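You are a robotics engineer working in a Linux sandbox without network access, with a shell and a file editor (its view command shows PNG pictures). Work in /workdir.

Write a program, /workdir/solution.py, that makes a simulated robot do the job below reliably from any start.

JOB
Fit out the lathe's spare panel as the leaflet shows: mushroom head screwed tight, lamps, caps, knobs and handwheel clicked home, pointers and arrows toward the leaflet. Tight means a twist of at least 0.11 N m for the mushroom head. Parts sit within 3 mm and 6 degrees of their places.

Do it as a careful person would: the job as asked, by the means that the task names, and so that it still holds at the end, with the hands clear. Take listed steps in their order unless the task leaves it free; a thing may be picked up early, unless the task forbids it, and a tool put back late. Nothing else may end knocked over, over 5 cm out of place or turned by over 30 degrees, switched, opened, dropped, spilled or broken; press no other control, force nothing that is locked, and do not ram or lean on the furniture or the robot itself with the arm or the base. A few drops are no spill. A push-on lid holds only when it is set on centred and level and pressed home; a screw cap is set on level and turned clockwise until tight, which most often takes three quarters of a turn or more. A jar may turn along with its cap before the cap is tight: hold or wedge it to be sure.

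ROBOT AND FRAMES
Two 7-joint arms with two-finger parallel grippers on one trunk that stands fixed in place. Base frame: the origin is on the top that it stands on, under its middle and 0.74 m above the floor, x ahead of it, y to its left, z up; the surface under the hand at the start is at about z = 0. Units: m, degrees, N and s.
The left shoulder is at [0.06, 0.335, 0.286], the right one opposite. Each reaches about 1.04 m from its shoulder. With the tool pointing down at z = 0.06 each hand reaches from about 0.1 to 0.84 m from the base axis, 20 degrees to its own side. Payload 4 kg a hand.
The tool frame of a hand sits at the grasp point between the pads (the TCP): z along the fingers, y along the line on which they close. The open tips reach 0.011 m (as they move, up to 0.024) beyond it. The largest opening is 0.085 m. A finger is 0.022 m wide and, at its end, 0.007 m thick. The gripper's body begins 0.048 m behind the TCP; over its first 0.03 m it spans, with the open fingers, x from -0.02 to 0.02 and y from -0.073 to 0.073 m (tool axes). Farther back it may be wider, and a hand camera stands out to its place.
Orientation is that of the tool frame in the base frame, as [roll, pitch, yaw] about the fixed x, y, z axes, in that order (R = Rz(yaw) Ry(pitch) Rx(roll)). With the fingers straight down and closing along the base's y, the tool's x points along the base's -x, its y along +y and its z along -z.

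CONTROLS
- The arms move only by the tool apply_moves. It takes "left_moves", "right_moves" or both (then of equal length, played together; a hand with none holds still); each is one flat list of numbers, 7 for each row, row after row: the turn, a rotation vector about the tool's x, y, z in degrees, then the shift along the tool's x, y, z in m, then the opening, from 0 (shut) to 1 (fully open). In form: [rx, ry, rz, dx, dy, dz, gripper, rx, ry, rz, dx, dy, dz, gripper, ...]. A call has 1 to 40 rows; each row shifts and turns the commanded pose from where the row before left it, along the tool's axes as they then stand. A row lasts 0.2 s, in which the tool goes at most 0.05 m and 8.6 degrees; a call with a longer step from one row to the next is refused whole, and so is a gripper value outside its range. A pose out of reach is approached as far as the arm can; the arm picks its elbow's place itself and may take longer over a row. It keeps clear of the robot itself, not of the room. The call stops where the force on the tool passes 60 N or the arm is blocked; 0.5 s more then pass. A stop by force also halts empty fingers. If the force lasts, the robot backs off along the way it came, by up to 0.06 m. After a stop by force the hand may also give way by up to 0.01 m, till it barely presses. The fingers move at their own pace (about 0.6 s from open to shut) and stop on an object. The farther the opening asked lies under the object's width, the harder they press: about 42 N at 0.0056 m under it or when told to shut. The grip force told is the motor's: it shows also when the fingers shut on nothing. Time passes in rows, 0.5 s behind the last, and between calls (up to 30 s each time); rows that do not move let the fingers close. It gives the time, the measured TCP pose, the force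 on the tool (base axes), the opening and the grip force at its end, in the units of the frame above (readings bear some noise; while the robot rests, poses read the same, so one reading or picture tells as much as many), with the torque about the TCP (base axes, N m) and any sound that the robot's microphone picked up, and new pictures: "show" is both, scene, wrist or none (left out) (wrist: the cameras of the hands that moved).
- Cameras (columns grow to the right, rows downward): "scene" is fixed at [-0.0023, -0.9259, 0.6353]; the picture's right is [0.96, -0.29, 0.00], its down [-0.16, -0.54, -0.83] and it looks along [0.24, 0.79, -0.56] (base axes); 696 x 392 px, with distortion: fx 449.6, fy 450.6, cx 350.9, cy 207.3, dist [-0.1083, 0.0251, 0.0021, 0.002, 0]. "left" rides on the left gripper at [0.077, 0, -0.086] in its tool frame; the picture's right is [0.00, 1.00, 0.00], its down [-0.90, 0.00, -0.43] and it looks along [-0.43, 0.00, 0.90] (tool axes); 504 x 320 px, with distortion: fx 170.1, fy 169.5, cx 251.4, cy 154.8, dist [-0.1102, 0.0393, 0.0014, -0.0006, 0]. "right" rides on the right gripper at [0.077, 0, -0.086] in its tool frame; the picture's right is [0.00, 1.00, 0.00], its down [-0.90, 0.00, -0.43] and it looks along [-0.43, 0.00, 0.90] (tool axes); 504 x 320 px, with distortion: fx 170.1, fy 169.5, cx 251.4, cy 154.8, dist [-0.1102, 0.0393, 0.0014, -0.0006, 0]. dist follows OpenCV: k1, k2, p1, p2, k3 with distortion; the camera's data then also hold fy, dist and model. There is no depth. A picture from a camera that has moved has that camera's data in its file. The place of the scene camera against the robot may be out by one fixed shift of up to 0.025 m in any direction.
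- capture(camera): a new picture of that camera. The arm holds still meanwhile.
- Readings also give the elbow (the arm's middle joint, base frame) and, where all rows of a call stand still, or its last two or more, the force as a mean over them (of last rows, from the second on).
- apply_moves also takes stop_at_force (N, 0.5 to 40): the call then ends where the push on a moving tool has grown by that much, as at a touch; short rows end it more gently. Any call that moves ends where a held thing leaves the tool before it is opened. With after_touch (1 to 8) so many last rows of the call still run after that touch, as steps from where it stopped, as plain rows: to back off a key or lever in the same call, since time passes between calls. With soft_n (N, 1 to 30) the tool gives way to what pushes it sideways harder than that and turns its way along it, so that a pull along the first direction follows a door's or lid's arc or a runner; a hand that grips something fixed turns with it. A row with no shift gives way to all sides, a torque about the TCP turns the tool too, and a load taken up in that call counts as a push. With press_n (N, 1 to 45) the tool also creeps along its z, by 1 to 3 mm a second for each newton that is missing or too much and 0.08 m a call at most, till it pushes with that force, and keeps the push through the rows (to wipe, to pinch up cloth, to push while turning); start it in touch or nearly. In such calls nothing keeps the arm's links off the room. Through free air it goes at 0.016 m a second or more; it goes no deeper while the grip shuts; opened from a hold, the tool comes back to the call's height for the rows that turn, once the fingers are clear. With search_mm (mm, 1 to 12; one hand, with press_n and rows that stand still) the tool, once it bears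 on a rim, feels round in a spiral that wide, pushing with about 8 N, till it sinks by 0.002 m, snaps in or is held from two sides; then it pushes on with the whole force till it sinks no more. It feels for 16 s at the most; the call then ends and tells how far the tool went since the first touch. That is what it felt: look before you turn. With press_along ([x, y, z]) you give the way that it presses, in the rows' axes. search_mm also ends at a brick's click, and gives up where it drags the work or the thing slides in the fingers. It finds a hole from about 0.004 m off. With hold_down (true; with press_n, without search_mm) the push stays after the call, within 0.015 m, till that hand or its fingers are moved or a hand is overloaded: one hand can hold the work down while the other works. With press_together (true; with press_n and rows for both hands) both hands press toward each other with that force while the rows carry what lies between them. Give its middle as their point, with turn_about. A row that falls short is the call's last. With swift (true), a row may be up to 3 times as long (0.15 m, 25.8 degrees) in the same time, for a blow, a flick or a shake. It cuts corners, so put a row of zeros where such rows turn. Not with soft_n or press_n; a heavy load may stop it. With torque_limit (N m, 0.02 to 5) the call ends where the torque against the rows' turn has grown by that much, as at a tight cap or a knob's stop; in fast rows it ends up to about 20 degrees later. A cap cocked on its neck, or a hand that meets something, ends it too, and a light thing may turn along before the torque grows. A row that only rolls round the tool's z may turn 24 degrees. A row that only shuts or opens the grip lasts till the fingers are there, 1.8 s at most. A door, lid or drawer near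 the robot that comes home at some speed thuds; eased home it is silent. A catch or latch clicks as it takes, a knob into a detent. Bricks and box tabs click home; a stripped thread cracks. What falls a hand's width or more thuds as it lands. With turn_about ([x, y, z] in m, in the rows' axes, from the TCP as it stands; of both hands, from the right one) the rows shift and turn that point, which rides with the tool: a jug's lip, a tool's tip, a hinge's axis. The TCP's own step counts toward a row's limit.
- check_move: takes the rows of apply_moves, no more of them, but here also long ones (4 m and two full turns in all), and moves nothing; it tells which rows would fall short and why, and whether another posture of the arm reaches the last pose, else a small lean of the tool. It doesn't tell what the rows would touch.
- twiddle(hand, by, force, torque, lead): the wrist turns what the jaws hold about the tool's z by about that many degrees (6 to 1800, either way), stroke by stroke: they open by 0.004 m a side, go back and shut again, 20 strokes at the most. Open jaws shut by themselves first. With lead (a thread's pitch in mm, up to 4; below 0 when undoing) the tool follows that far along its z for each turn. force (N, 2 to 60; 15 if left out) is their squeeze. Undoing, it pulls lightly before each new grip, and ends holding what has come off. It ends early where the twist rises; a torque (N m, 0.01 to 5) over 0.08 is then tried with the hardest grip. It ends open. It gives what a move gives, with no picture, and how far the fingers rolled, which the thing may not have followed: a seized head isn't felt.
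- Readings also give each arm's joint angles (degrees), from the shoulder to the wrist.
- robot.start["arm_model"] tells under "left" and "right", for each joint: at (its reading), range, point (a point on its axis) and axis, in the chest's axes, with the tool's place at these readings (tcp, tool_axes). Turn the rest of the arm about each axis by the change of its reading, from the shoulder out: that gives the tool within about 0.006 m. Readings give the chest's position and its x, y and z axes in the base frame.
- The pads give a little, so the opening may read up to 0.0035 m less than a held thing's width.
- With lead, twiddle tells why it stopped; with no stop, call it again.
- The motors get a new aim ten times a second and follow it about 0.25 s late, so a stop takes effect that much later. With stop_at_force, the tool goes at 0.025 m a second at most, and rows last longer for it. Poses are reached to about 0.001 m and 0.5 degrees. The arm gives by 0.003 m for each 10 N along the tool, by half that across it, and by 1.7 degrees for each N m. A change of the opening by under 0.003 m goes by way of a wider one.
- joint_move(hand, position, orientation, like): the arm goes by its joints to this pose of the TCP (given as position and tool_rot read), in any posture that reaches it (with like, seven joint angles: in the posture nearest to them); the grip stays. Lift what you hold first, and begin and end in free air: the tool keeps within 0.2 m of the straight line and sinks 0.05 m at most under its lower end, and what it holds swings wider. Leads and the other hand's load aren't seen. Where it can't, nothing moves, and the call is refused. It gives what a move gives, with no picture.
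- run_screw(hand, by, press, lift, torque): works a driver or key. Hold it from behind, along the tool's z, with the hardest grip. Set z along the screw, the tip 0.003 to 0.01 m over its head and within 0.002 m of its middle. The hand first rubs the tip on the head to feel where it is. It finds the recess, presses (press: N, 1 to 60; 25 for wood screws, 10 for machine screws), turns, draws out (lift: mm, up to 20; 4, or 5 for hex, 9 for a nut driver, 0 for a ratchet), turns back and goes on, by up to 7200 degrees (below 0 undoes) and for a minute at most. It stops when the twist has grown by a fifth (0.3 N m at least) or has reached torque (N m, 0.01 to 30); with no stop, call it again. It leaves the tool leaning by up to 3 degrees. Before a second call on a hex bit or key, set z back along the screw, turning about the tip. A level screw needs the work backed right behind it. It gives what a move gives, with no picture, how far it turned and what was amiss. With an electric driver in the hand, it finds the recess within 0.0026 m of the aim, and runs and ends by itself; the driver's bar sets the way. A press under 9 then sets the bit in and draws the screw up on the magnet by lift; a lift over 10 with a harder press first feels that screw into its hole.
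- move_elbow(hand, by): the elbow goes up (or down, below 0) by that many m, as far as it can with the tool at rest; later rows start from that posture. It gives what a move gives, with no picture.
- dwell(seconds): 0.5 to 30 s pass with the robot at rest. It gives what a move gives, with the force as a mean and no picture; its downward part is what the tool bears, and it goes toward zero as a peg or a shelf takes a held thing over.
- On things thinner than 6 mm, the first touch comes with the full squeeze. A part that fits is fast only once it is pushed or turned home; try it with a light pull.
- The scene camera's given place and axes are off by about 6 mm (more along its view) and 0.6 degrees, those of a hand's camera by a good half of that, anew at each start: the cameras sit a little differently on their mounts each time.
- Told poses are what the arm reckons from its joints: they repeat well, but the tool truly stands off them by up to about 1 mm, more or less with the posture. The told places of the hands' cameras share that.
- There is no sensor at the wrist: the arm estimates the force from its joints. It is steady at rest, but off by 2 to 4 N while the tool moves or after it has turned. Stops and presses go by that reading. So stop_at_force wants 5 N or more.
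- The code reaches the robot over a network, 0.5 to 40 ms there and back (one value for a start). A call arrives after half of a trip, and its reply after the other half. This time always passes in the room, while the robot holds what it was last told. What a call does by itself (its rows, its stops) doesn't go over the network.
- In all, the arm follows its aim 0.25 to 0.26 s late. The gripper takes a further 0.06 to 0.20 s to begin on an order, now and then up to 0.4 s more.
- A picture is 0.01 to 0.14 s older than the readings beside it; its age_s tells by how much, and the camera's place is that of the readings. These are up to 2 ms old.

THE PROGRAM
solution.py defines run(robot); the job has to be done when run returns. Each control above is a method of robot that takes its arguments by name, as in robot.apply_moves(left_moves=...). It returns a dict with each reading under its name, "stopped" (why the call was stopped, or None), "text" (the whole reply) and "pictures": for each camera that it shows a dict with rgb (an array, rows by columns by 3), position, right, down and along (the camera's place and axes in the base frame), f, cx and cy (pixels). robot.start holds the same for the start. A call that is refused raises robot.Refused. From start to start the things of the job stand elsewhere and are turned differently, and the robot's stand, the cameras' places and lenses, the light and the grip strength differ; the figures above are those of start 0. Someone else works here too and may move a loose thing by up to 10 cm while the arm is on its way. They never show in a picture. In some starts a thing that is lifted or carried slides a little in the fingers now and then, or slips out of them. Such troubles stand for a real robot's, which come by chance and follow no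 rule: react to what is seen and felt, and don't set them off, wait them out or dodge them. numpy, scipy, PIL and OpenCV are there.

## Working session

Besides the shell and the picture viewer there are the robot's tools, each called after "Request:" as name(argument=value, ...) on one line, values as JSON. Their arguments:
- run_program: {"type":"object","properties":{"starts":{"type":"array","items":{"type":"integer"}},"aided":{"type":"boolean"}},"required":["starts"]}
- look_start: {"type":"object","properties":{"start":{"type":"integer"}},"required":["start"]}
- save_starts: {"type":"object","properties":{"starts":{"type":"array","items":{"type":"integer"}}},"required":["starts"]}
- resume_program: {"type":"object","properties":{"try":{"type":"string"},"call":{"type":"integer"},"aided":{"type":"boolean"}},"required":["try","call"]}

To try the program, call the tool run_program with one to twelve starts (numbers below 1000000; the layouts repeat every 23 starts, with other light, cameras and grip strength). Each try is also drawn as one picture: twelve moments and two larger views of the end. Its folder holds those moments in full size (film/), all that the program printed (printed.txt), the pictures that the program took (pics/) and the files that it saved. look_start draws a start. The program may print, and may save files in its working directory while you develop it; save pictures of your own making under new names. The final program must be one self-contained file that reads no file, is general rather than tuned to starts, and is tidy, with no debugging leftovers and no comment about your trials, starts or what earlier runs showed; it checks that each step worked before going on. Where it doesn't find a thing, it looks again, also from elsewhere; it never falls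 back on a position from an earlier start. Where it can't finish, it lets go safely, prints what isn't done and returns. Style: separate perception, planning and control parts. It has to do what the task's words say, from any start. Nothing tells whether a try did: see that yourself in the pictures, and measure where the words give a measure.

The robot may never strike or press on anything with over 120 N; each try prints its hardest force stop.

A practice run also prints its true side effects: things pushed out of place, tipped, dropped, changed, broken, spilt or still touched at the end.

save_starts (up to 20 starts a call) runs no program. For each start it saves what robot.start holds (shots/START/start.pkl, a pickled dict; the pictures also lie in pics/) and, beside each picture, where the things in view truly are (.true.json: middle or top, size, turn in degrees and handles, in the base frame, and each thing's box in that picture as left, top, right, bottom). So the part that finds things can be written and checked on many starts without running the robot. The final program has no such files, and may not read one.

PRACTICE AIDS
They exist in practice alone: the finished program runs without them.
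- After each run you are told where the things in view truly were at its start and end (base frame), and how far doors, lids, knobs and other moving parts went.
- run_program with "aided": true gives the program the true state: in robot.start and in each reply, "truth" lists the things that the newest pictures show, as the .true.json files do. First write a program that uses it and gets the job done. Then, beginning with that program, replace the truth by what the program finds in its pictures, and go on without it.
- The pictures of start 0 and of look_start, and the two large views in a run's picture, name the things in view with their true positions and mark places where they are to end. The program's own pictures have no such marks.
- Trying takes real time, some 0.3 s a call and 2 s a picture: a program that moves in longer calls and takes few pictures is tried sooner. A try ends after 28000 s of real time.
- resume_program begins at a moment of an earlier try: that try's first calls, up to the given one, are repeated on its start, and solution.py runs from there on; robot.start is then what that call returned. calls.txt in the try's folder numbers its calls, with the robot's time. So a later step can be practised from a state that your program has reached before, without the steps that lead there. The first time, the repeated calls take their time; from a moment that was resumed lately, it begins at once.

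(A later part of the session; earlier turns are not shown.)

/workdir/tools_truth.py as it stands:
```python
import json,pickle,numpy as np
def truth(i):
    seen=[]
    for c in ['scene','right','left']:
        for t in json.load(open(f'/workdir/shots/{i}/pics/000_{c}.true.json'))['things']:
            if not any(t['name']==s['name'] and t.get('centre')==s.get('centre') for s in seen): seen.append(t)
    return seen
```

View /workdir/v/a.png

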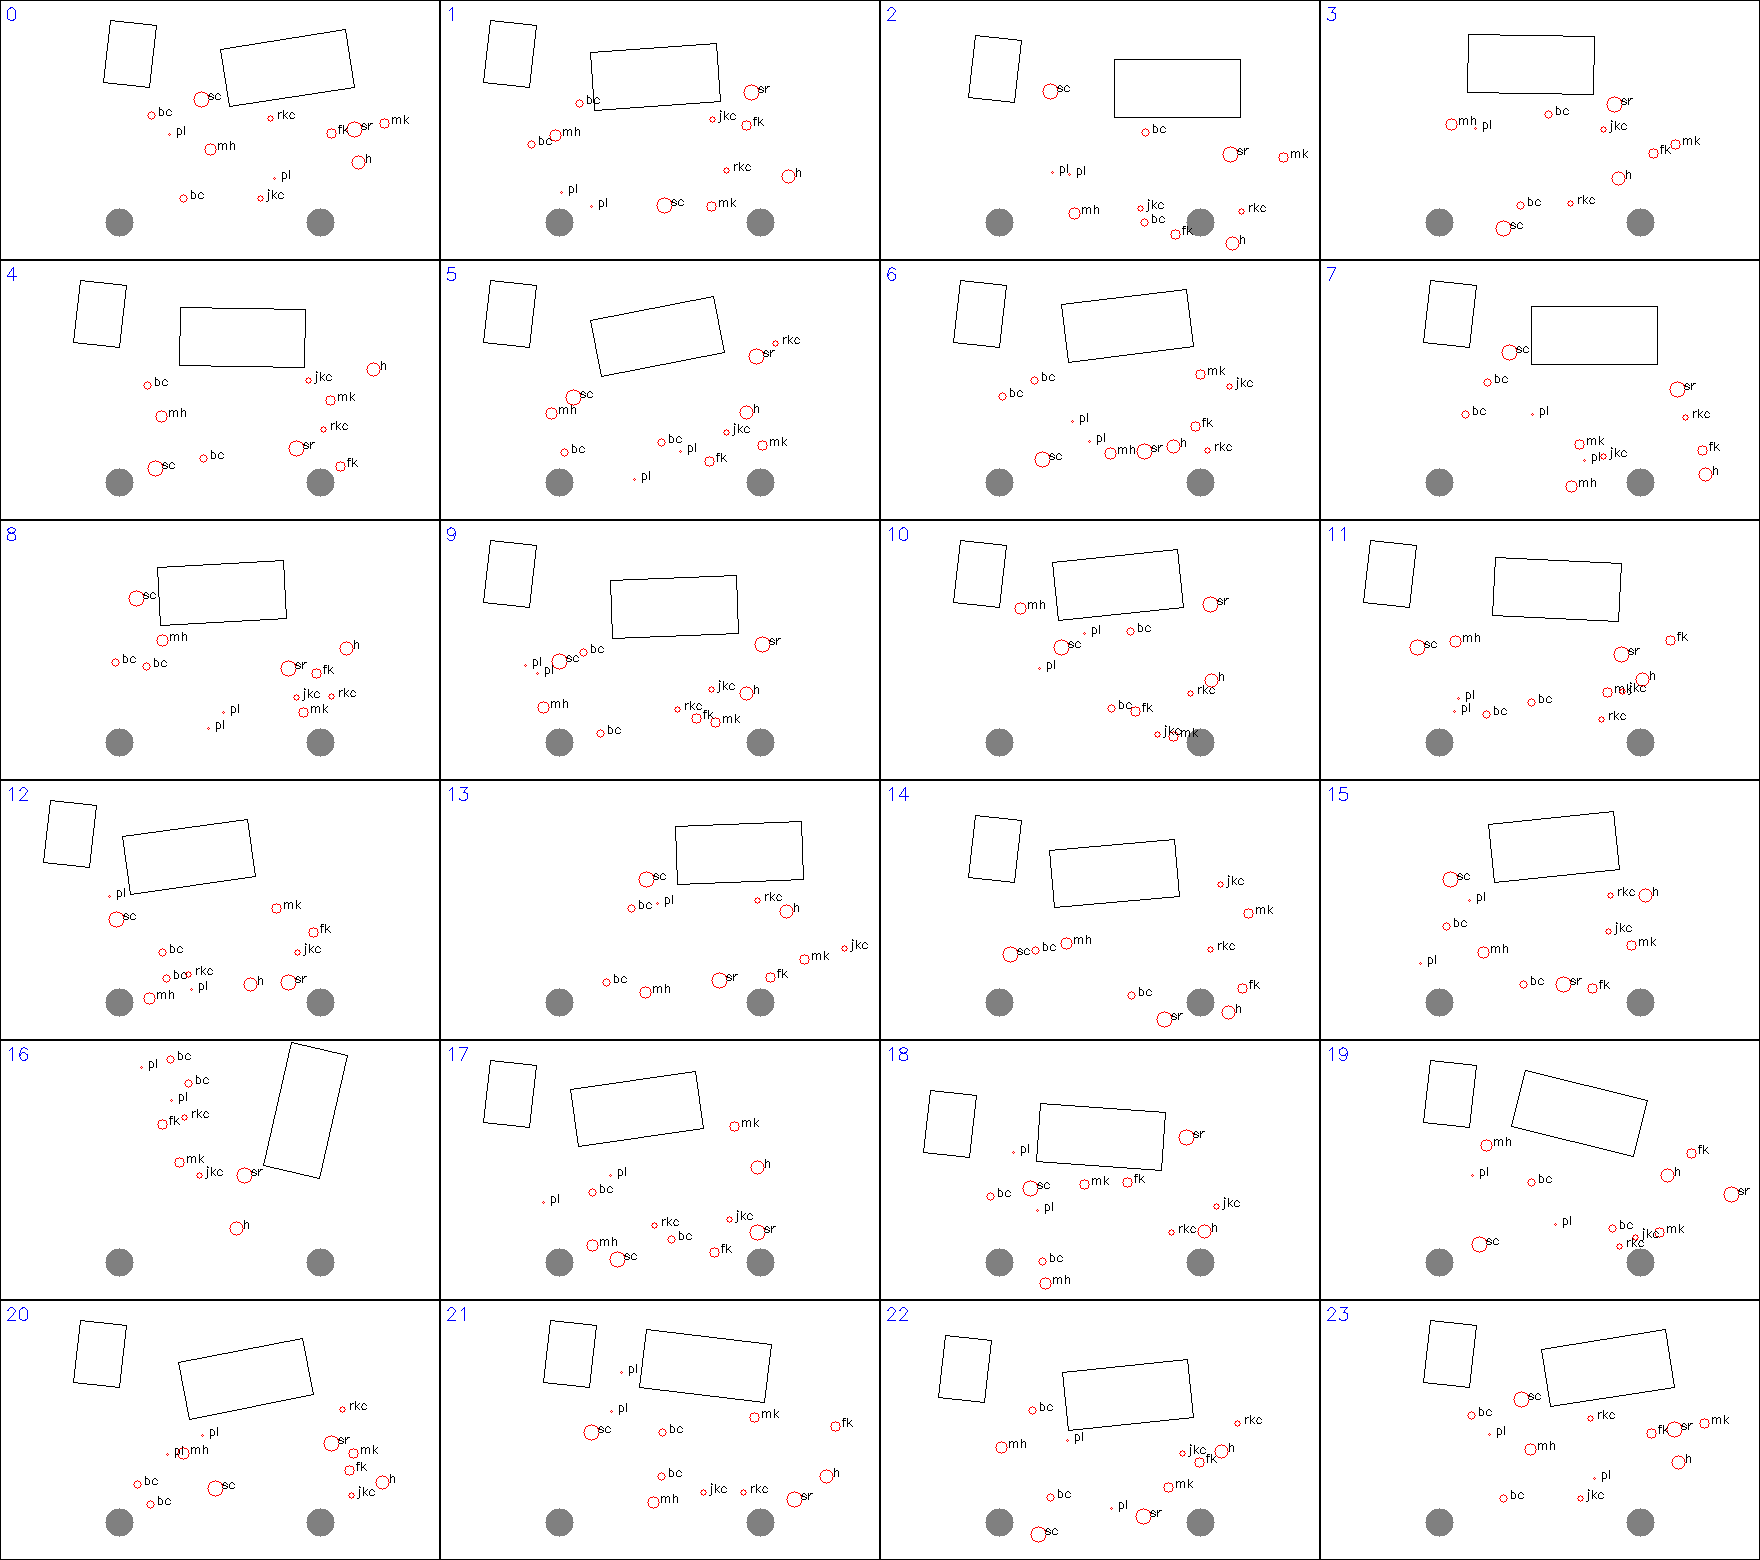

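```bash
cd /workdir; python3 -c "
import cv2,numpy as np
ims=[cv2.imread(f'shots/{i}/pics/000_scene.png') for i in [16,10,13,21,20,46]]
cv2.imwrite('v/a.png',np.vstack([np.hstack(ims[i*2:i*2+2]) for i in range(3)]))
from tools_truth import *
for t in truth(16): print(t['name'],t['centre'],t['yaw'])
"
```

```text
stop collar [0.852, -0.177, 0.005] -162.0
scale ring [0.35, -0.082, 0.005] -97.0
mushroom head [0.847, -0.007, 0.014] 38.0
pilot lamp [0.71, 0.263, 0.011] 161.0
button cap [0.735, 0.164, 0.015] 143.0
pilot lamp [0.598, 0.163, 0.011] 144.0
button cap [0.654, 0.105, 0.015] -108.0
mode knob [0.392, 0.134, 0.013] -166.0
feed knob [0.52, 0.191, 0.013] -4.0
jog key cap [0.35, 0.067, 0.008] -144.0
reset key cap [0.541, 0.117, 0.008] 113.0
handwheel [0.173, -0.054, 0.015] 60.0
leaflet [0.565, -0.285, 0.133] 167.0
```

View /workdir/v/a.png

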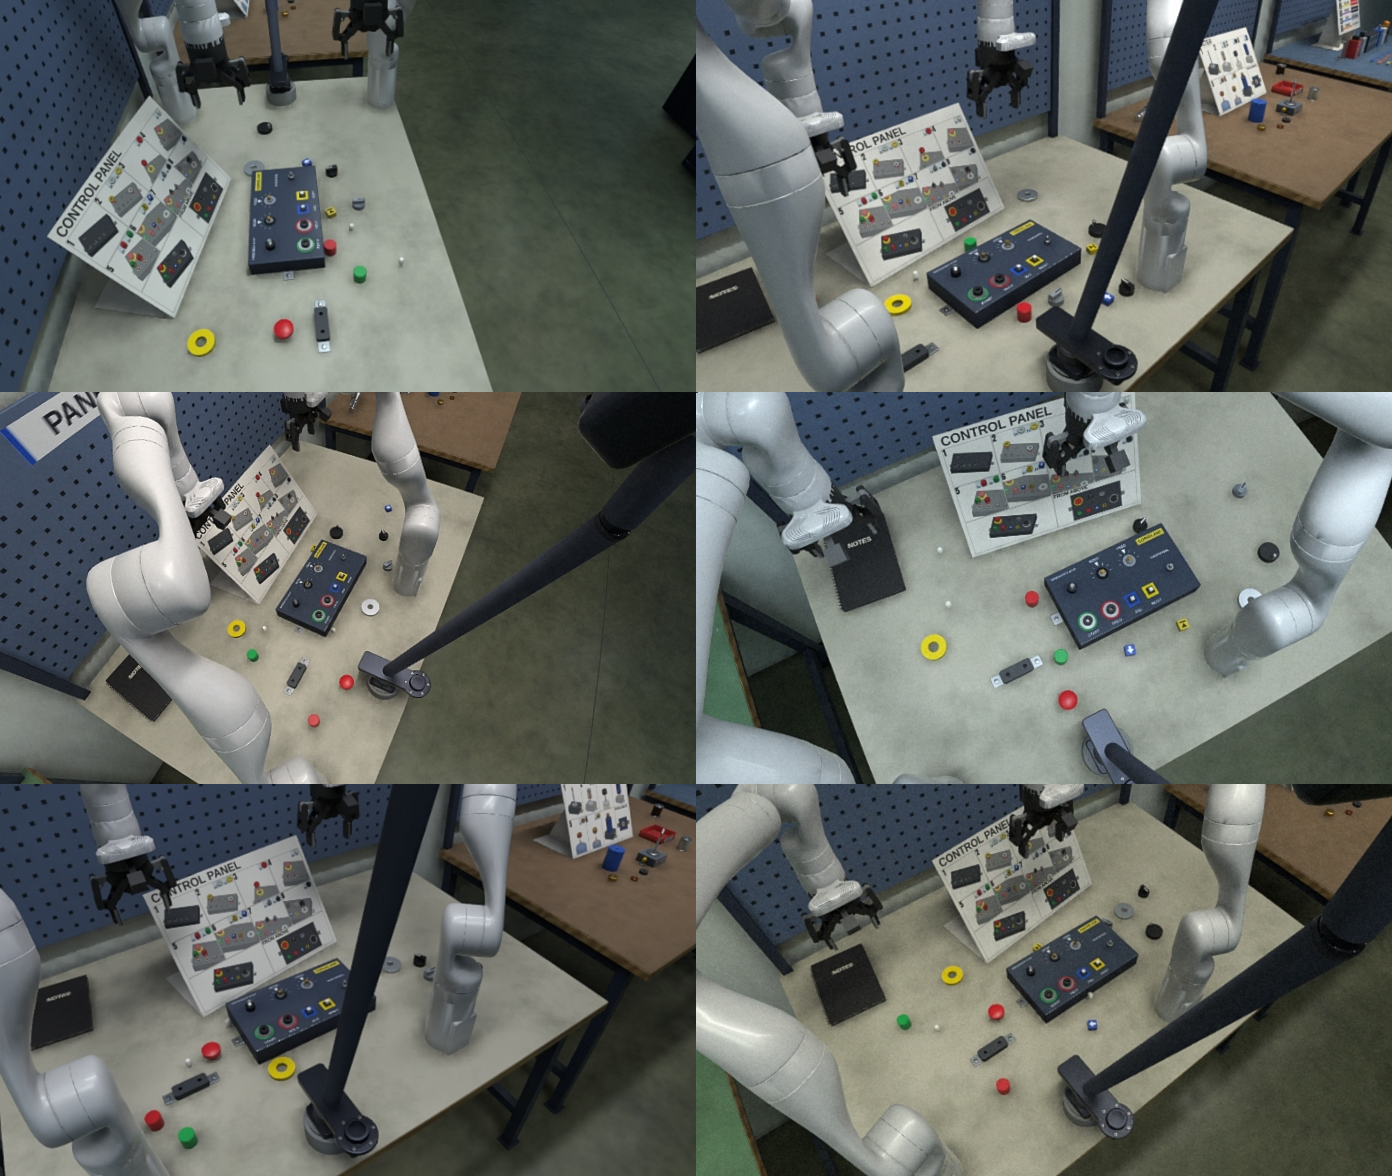

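```bash
cd /workdir; mkdir -p dev; cat > dev/base.py <<'E'
import numpy as np, pickle, time
from scipy.spatial.transform import Rotation as Rot, Slerp

def rpy(a): return Rot.from_euler('xyz', a, degrees=True).as_matrix()
def down(yaw, tilt=0.0):
    """yaw: azimuth of tool x (camera side)."""
    return Rot.from_euler('z', yaw, degrees=True).as_matrix() @ np.diag([1., -1, -1]) @ Rot.from_euler('y', tilt, degrees=True).as_matrix()

class B:
    def __init__(s, robot):
        s.r = robot; s.last = robot.start; s.grip = {'left': 1., 'right': 1.}; s.log=[]
    def pose(s, h): return np.array(s.last[h + '_position'], float), rpy(s.last[h + '_tool_rot'])
    def rows(s, h, p, R, g=None, step=0.045, rstep=8.0):
        p0, R0 = s.pose(h)
        if g is not None: s.grip[h] = g
        rv = Rot.from_matrix(R0.T @ R).as_rotvec()
        n = max(1, int(np.ceil(max(np.linalg.norm(p - p0) / step, np.degrees(np.linalg.norm(rv)) / rstep))))
        out = []; Rc = R0
        for i in range(n):
            out += list(np.degrees(rv / n)) + list(Rc.T @ (p - p0) / n) + [s.grip[h]]
            Rc = Rc @ Rot.from_rotvec(rv / n).as_matrix()
        return [float(x) for x in out]
    def go(s, h, p, R=None, g=None, step=0.045, rstep=8.0, **kw):
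        p = np.array(p, float)
        if R is None: R = s.pose(h)[1]
        s.last = s.r.apply_moves(**{h + '_moves': s.rows(h, p, R, g, step, rstep)}, **kw)
        p1, R1 = s.pose(h)
        print('go', h, np.round(p, 4), 'err mm', np.round((p1 - p) * 1e3, 1), 'deg', np.round(np.degrees(Rot.from_matrix(R.T @ R1).as_rotvec()), 2), s.last['stopped'], s.last[h + '_joint angles'], 'F', s.last[h+'_contact_force'], 't', s.last['time'])
        return s.last
    def raw(s, h, rows, **kw):
        s.last = s.r.apply_moves(**{h + '_moves': [float(x) for r in rows for x in r]}, **kw)
        s.grip[h]=rows[-1][6]
        return s.last
    def snap(s, h, tag):
        r = s.r.capture(camera=h)
        s.log.append(dict(tag=tag, hand=h, pic=r['pictures'][h], read={k: v for k, v in s.last.items() if k not in ('pictures',)}, truth=r.get('truth'), cap={k: v for k, v in r.items() if k not in ('pictures','truth')}))
        pickle.dump(s.log, open('log.pkl', 'wb'))
        return r
E
cat > dev/e1.py <<'E'
def run(robot):
    b = B(robot)
    print([a for a in dir(robot) if not a.startswith('_')])
    print(robot.start.get('truth'))
    r = b.go('right', [0.33, -0.18, 0.30], down(180)); print(r['text']); print(r.keys())
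    r = b.snap('right', 'p0'); print(r['text'], r.keys())
    b.go('right', [0.33, -0.18, 0.12], down(180)); b.snap('right', 'p1')
    b.go('right', [0.33, -0.10, 0.09], down(180)); b.snap('right', 'p2')
    b.go('right', [0.33, -0.26, 0.09], down(180)); b.snap('right', 'p3')
    b.go('right', [0.33, -0.22, 0.2], down(180))
    print(robot.check_move(right_moves=b.rows('right', np.array([0.45, -0.24, 0.16]), down(189, -30)))['text'])
    b.go('right', [0.46, -0.24, 0.15], down(189, -30)); b.snap('right', 'l0')
    for y,x in ((-0.11,0.52), (-0.23,0.54), (-0.35,0.56)):
        b.go('right', [x-0.01, y, 0.20], down(189, -30)); b.snap('right', 'l')
    for y,x in ((-0.35,0.56), (-0.23,0.54),(-0.11,0.52), ):
        b.go('right', [x-0.07, y, 0.12], down(189, -30)); b.snap('right', 'l')
    b.go('right', [0.33, -0.22, 0.25], down(180))
    r=robot.check_move(right_moves=[0,0,0,0.3,-0.1,0.22,1]); print(r)
    r=robot.check_move(right_moves=[0,0,200,0,0,0,1]); print(r)
    r=robot.check_move(right_moves=[0,0,-200,0,0,0,1]); print(r)
E
cat dev/base.py dev/e1.py > solution.py
```

```text
(no output)
```

Request:
run_program(starts=[0], aided=true)

```text
start 0: the program ran to its end; ended at 20 s after 28 calls; force stops 0; side effects: none; picture: runs/004_start0/film.png
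truly, at the start (base frame, m): stop collar middle [0.469, 0.061, 0.005], turned -146.0 degrees; scale ring middle [0.368, -0.449, 0.005], turned 178.0 degrees; mushroom head middle [0.302, 0.032, 0.014], turned 161.0 degrees; pilot lamp middle [0.353, 0.169, 0.011], turned -171.0 degrees; button cap middle [0.416, 0.227, 0.015], turned -103.0 degrees; pilot lamp middle [0.204, -0.182, 0.011], turned -9.0 degrees; button cap middle [0.137, 0.123, 0.015], turned 76.0 degrees; mode knob middle [0.387, -0.547, 0.013], turned 79.0 degrees; feed knob middle [0.356, -0.371, 0.013], turned 116.0 degrees; jog key cap middle [0.138, -0.135, 0.008], turned -32.0 degrees; reset key cap middle [0.404, -0.168, 0.008], turned -173.0 degrees; handwheel middle [0.259, -0.462, 0.015], turned 5.0 degrees; leaflet middle [0.572, -0.225, 0.133], turned -81.0 degrees; notebook middle [0.62, 0.3, 0.007], turned -96.0 degrees
truly, at the end (base frame, m): stop collar middle [0.469, 0.061, 0.005], turned -146.0 degrees; scale ring middle [0.368, -0.449, 0.005], turned 178.0 degrees; mushroom head middle [0.302, 0.032, 0.014], turned 161.0 degrees; pilot lamp middle [0.353, 0.169, 0.011], turned -171.0 degrees; button cap middle [0.416, 0.227, 0.015], turned -103.0 degrees; pilot lamp middle [0.204, -0.182, 0.011], turned -9.0 degrees; button cap middle [0.137, 0.123, 0.015], turned 76.0 degrees; mode knob middle [0.387, -0.547, 0.013], turned 79.0 degrees; feed knob middle [0.356, -0.371, 0.013], turned 116.0 degrees; jog key cap middle [0.138, -0.135, 0.008], turned -32.0 degrees; reset key cap middle [0.404, -0.168, 0.008], turned -173.0 degrees; handwheel middle [0.259, -0.462, 0.015], turned 5.0 degrees; leaflet middle [0.572, -0.225, 0.133], turned -81.0 degrees; notebook middle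 [0.62, 0.3, 0.007], turned -96.0 degrees
tre': [0.62, 0.3, 0.007], 'size': [0.155, 0.21, 0.013], 'yaw': -96.0, 'tilt': 0, 'foot_top_z': [0.0, 0.013]}], 'pictures': {}}
{'stopped': None, 'text': 'right hand would fall short: row 1 (row 1: joint 6, 7 at its end (1 is at the shoulder); short by 0.002 m and 92.0 degrees; another posture of the arm reaches the last pose)', 'right hand would fall short': 'row 1 (row 1: joint 6, 7 at its end (1 is at the shoulder); short by 0.002 m and 92.0 degrees; another posture of the arm reaches the last pose)', 'truth': [{'name': 'stop collar', 'centre': [0.469, 0.061, 0.005], 'size': [0.056, 0.056, 0.01], 'yaw': -146.0, 'tilt': 0, 'foot_top_z': [0.0, 0.01]}, {'name': 'scale ring', 'centre': [0.368, -0.449, 0.005], 'size': [0.058, 0.058, 0.01], 'yaw': 178.0, 'tilt': 0, 'foot_top_z': [0.0, 0.01]}, {'name': 'mushroom head', 'centre': [0.302, 0.032, 0.014], 'size': [0.04, 0.04, 0.028], 'yaw': 161.0, 'tilt': 0, 'foot_top_z': [0.0, 0.028]}, {'name': 'pilot lamp', 'centre': [0.353, 0.169, 0.011], 'size': [0.012, 0.012, 0.022], 'yaw': -171.0, 'tilt': 0, 'foot_top_z': [0.0, 0.022]}, {'name': 'button cap', 'centre': [0.416, 0.227, 0.015], 'size': [0.03, 0.03, 0.029], 'yaw': -103.0, 'tilt': 0, 'foot_top_z': [0.0, 0.029]}, {'name': 'pilot lamp', 'centre': [0.204, -0.182, 0.011], 'size': [0.012, 0.012, 0.022], 'yaw': -9.0, 'tilt': 0, 'foot_top_z': [0.0, 0.022]}, {'name': 'button cap', 'centre': [0.137, 0.123, 0.015], 'size': [0.03, 0.03, 0.029], 'yaw': 76.0, 'tilt': 0, 'foot_top_z': [0.0, 0.029]}, {'name': 'mode knob', 'centre': [0.387, -0.547, 0.013], 'size': [0.034, 0.034, 0.026], 'yaw': 79.0, 'tilt': 0, 'foot_top_z': [0.0, 0.026]}, {'name': 'feed knob', 'centre': [0.356, -0.371, 0.013], 'size': [0.034, 0.034, 0.026], 'yaw': 116.0, 'tilt': 0, 'foot_top_z':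 [0.0, 0.026]}, {'name': 'jog key cap', 'centre': [0.138, -0.135, 0.008], 'size': [0.022, 0.022, 0.015], 'yaw': -32.0, 'tilt': 0, 'foot_top_z': [0.0, 0.015]}, {'name': 'reset key cap', 'centre': [0.404, -0.168, 0.008], 'size': [0.022, 0.022, 0.015], 'yaw': -173.0, 'tilt': 0, 'foot_top_z': [0.0, 0.015]}, {'name': 'handwheel', 'centre': [0.259, -0.462, 0.015], 'size': [0.048, 0.048, 0.03], 'yaw': 5.0, 'tilt': 0, 'foot_top_z': [0.0, 0.03]}, {'name': 'leaflet', 'centre': [0.572, -0.225, 0.133], 'size': [0.42, 0.193, 0.265], 'yaw': -81.0, 'tilt': 0, 'foot_top_z': [0.0, 0.265]}, {'name': 'notebook', 'centre': [0.62, 0.3, 0.007], 'size': [0.155, 0.21, 0.013], 'yaw': -96.0, 'tilt': 0, 'foot_top_z': [0.0, 0.013]}], 'pictures': {}}
```

```bash
cd /workdir/runs/004_start0; ls . pics film; cut -c1-420 printed.txt | grep -v "^\[{" ; head -5 calls.txt | cut -c1-300; cd /workdir; python3 -c "
import pickle,cv2,numpy as np
L=pickle.load(open('runs/004_start0/log.pkl','rb'))
ims=[cv2.resize(l['pic']['rgb'][::-1,::-1,::-1],None,fx=2,fy=2,interpolation=cv2.INTER_CUBIC) for l in L]
cv2.imwrite('v/a.png',np.vstack([np.hstack(ims[0:2]),np.hstack(ims[2:4])]))
cv2.imwrite('v/b.png',np.vstack([np.hstack([ims[5],ims[7]]),np.hstack([ims[10],ims[8]]),np.hstack([ims[6],ims[9]])]))
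"
```

```text
.:
calls.txt
film
film.png
log.pkl
pics
printed.txt
solution.py

film:
00_0s.png
01_0s.png
02_6s.png
03_6s.png
04_6s.png
05_11s.png
06_11s.png
07_16s.png
08_16s.png
09_16s.png
10_20s.png
11_20s.png

pics:
000_left.json
000_left.png
000_right.json
000_right.png
000_scene.json
000_scene.png
002_right.json
002_right.png
004_right.json
004_right.png
006_right.json
006_right.png
008_right.json
008_right.png
013_right.json
013_right.png
016_right.json
016_right.png
018_right.json
018_right.png
020_right.json
020_right.png
023_right.json
023_right.png
025_right.json
025_right.png
027_right.json
027_right.png
['Refused', 'start']
go right [ 0.33 -0.18  0.3 ] err mm [-0.6 -0.7 -0.3] deg [ 0.1 -0.1 -0.1] None [-17.6, 3.7, -48.6, 105.6, 3.0, 72.0, 148.2] F [-0.9, 0.0, -0.5] t 1.1
time: 1.1
left_position: [0.4274, 0.1697, 0.3216]
left_tool_rot: [180.0, 0.0, -180.0]
left_contact_force: [-1.1, -0.7, 1.1]
left_moment: [-0.04, -0.25, -0.12]
left_opening: 0.0852
left_grip_force: 0.1
left_joint angles: [-1.8, 15.7, -33.3, 88.3, 8.7, 78.6, 147.7]
left_elbow: [0.1702, 0.34, 0.6921]
right_position: [0.3294, -0.1807, 0.2997]
right_tool_rot: [-179.9, 0.1, -179.9]
right_contact_force: [-0.9, 0.0, -0.5]
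right_moment: [0.08, -0.23, -0.05]
right_opening: 0.0852
right_grip_force: 0.0
right_joint angles: [-17.6, 3.7, -48.6, 105.6, 3.0, 72.0, 148.2]
right_elbow: [0.0791, -0.3439, 0.7061]
right joints allow a turn about the tool's z of: [320.0, -100.0]
chest position: [-0.0, -0.0001, 0.2859]
chest axes: [[1.0, 0.0, 0.0], [0.0, 1.0, 0.0], [0.0, 0.0, 1.0]]
dict_keys(['stopped', 'text', 'time', 'left_position', 'left_tool_rot', 'left_contact_force', 'left_moment', 'left_opening', 'left_grip_force', 'left_joint angles', 'left_elbow', 'right_position', 'right_tool_rot', 'right_contact_force', 'right_moment', 'right_opening', 'right_grip_force', 'right_joint angles', 'right_elbow', "right joints allow a turn about the tool's z of", 'chest position', 'chest axes', 'truth', 
taken dict_keys(['stopped', 'text', 'taken', 'truth', 'pictures'])
go right [ 0.33 -0.18  0.12] err mm [-0.5  0.6  0.1] deg [ 0.   0.2 -0.1] None [-2.6, 23.3, -40.4, 125.9, 24.1, 38.6, 125.4] F [-0.8, -0.6, -0.5] t 2.6
go right [ 0.33 -0.1   0.09] err mm [0.1 0.9 0.1] deg [ 0.1  0.1 -0.1] None [14.6, 31.3, -35.3, 120.0, 29.5, 37.6, 110.2] F [-0.4, -0.9, -0.3] t 3.6
go right [ 0.33 -0.26  0.09] err mm [-0.7 -1.2 -0.9] deg [-0.5 -0.   0.3] None [-16.7, 25.1, -38.8, 133.7, 31.1, 29.8, 132.7] F [0.3, 0.5, -0.1] t 5.0
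go right [ 0.33 -0.22  0.2 ] err mm [0.5 0.9 0. ] deg [ 0.4 -0.2 -0.1] None [-22.4, 11.2, -51.3, 120.8, 11.6, 52.7, 144.7] F [1.1, 0.5, -0.8] t 6.1
every row is in reach
go right [ 0.46 -0.24  0.15] err mm [-0.6  0.   0.1] deg [ 0.05 -0.    0.26] None [29.4, 14.3, 17.4, 137.3, 64.1, -2.1, 110.5] F [-1.3, 0.0, 0.1] t 8.8
go right [ 0.51 -0.11  0.2 ] err mm [-0.1 -1.1 -0.5] deg [-0.1 -0.1 -0. ] None [20.9, 18.8, -15.3, 115.7, 44.9, 24.6, 117.0] F [-0.9, 0.4, -0.5] t 11.1
go right [ 0.53 -0.23  0.2 ] err mm [0.7 0.3 0.9] deg [-0.15  0.   -0.09] None [-7.3, 16.6, -25.1, 120.1, 34.3, 17.5, 143.7] F [-0.3, 1.5, 0.5] t 12.3
go right [ 0.55 -0.35  0.2 ] err mm [-0.3  1.8  0.4] deg [ 0.1  -0.   -0.17] None [-39.8, 21.4, -41.7, 117.7, 26.4, 17.8, 169.8] F [0.0, 0.0, -0.5] t 14.2
go right [ 0.49 -0.35  0.12] err mm [-0.4 -1.  -0.4] deg [0.25 0.1  0.26] None [-16.6, 22.3, -9.3, 134.6, 43.9, -7.3, 152.6] F [-0.6, 0.3, -0.8] t 16.2
go right [ 0.47 -0.23  0.12] err mm [-0.4  0.1  0.8] deg [-0.05  0.2  -0.09] None [28.9, 20.7, 16.0, 137.2, 20.2, -7.4, 153.1] F [0.0, -0.5, -0.5] t 17.4
go right [ 0.45 -0.11  0.12] err mm [0.1 0.7 0.3] deg [ 0.1  -0.2  -0.17] None [65.3, 26.2, 33.7, 131.1, 6.3, -0.2, 145.0] F [-0.6, 0.6, 0.0] t 18.6
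go right [ 0.33 -0.22  0.25] err mm [-0.3 -0.2 -0.2] deg [-0.5 -0.4 -0.1] None [50.6, 0.7, 29.7, 117.3, -0.7, 61.5, 159.5] F [-1.2, 0.4, -1.3] t 20.2
{'stopped': None, 'text': 'right hand would fall short: row 1 (row 1: joint 4 at its end (1 is at the shoulder); short by 0.227 m and 0.0 degrees; no clear posture reaches the last pose from here)', 'right hand would fall short': 'row 1 (row 1: joint 4 at its end (1 is at the shoulder); short by 0.227 m and 0.0 degrees; no clear posture reaches the last pose from here)', 'truth': [{'name': 'stop collar', 'centre': [0
{'stopped': None, 'text': 'every row is in reach', 'every row is in reach': '', 'truth': [{'name': 'stop collar', 'centre': [0.469, 0.061, 0.005], 'size': [0.056, 0.056, 0.01], 'yaw': -146.0, 'tilt': 0, 'foot_top_z': [0.0, 0.01]}, {'name': 'scale ring', 'centre': [0.368, -0.449, 0.005], 'size': [0.058, 0.058, 0.01], 'yaw': 178.0, 'tilt': 0, 'foot_top_z': [0.0, 0.01]}, {'name': 'mushroom head', 'centre': [0.302, 0.032
{'stopped': None, 'text': 'right hand would fall short: row 1 (row 1: joint 6, 7 at its end (1 is at the shoulder); short by 0.002 m and 92.0 degrees; another posture of the arm reaches the last pose)', 'right hand would fall short': 'row 1 (row 1: joint 6, 7 at its end (1 is at the shoulder); short by 0.002 m and 92.0 degrees; another posture of the arm reaches the last pose)', 'truth': [{'name': 'stop collar', 'cen
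1 1.1 s apply_moves
2 1.1 s capture
3 2.6 s apply_moves
4 2.6 s capture
5 3.6 s apply_moves
```

View /workdir/v/a.png

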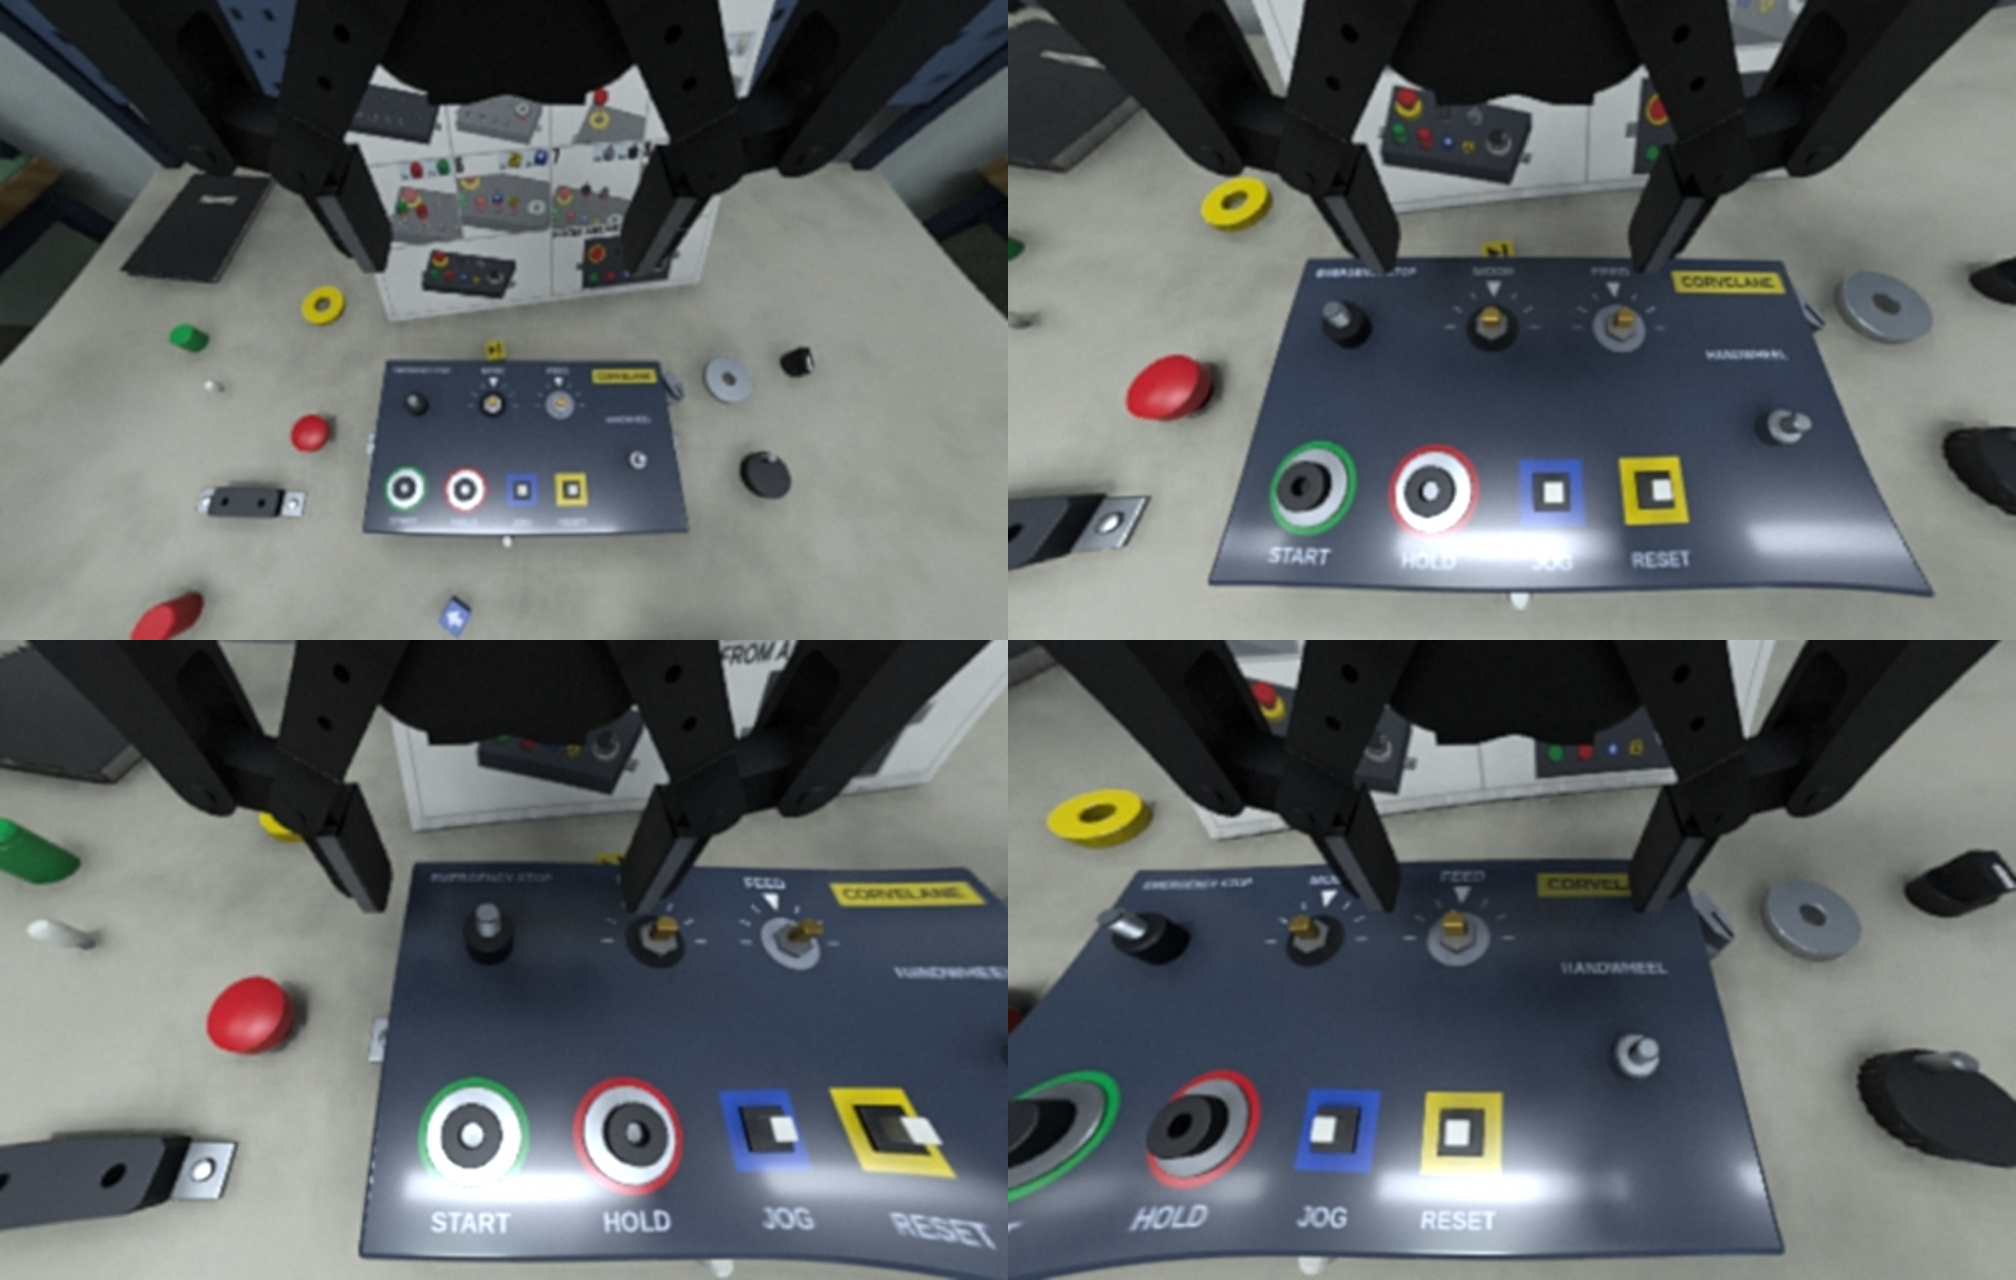

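View /workdir/v/b.png

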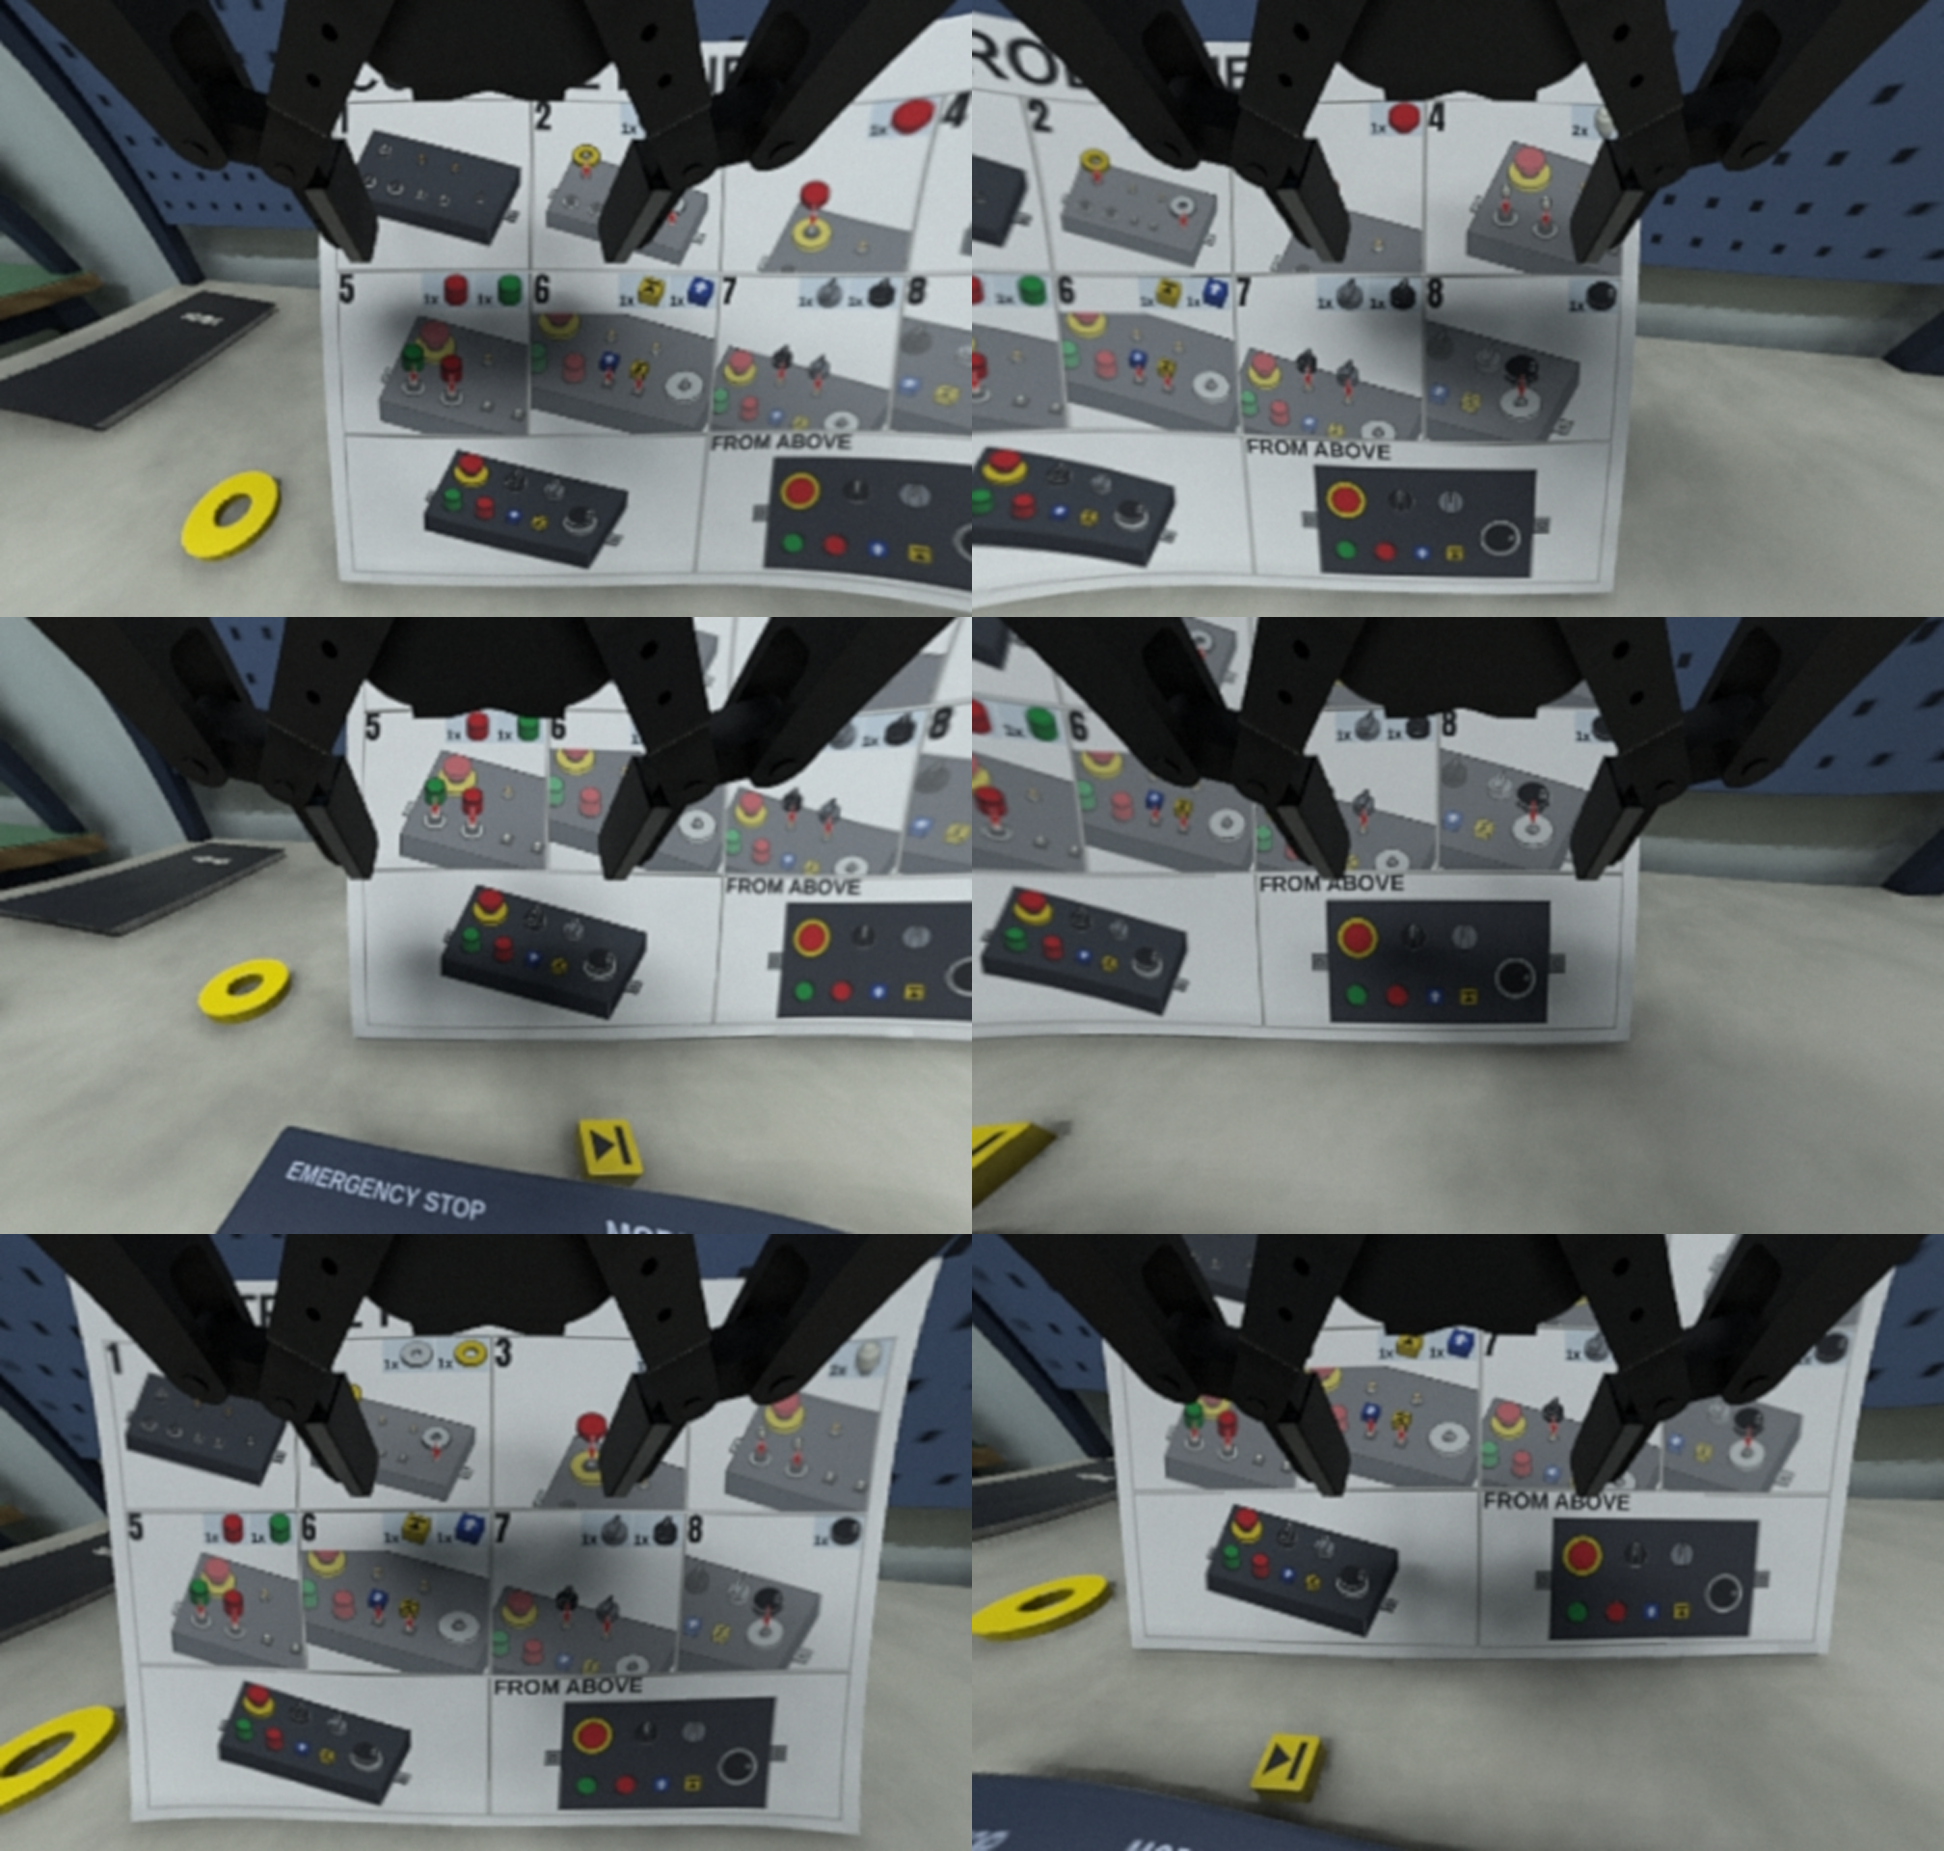

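```bash
cd /workdir; cat > dev/e2.py <<'E'
def run(robot):
    b = B(robot)
    h='right'
    b.go('left',[0.35,0.4,0.35])
    for p,yaw,t in [((.33,-.19,.2),180,0),((.33,-.19,.13),180,0),((.36,-.10,.115),180,0),((.36,-.27,.115),180,0),((.30,-.19,.15),180,25),((.31,-.10,.12),180,25),((.31,-.27,.12),180,25),((.25,-.10,.12),180,25),((.25,-.22,.12),180,25),
                    ((.31,-.19,.15),135,0),((.31,-.12,.115),90,0),((.30,-.22,.115),90,0),((.30,-.32,.115),90,0),((.31,-.12,.125),90,-35),((.31,-.22,.125),90,-35),((.31,-.19,.15),45,0),
                    ((.28,-.19,.13),0,0),((.26,-.10,.115),0,0),((.30,-.25,.115),0,0),((.24,-.17,.125),0,-30),((.30,-.19,.15),-45,0),((.31,-.19,.115),-90,0),((.31,-.08,.115),-90,0),((.31,-.08,.2),-90,0),
                    ((.33,-.3,.2),0,0),((.33,-.45,.2),90,0)]:
        b.go(h,p,down(yaw,t)); b.last=robot.dwell(seconds=0.5); b.snap(h,'panel')
    for name,p in [('fk',(.356,-.371)),('sr',(.368,-.449)),('hw',(.259,-.462)),('mk',(.387,-.547))]:
        for z,yaw,t in [(.10,90,0),(.075,135,0),(.075,180,25),(.075,225,0),(.075,270,25),(.09,180,0)]:
            b.go(h,[p[0]+.02,p[1]-.01,z],down(yaw,t)); b.last=robot.dwell(seconds=0.5); b.snap(h,name)
    b.go(h,[.33,-.45,.3],down(180))
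    h='left'
    for name,p in [('bc',(.416,.227)),('pl',(.353,.169)),('mh',(.302,.032)),('sc',(.469,.061))]:
        for z,yaw,t in [(.10,180,0),(.06,180,0),(.06,180,25),(.06,270,0),(.07,270,-35),(.1,225,0)]:
            if name=='sc' and yaw>180: continue
            b.go(h,[p[0],p[1],z],down(yaw,t)); b.last=robot.dwell(seconds=0.5); b.snap(h,name)
    print(b.last['text'])
E
cat dev/base.py dev/e2.py > solution.py
```

```text
(no output)
```

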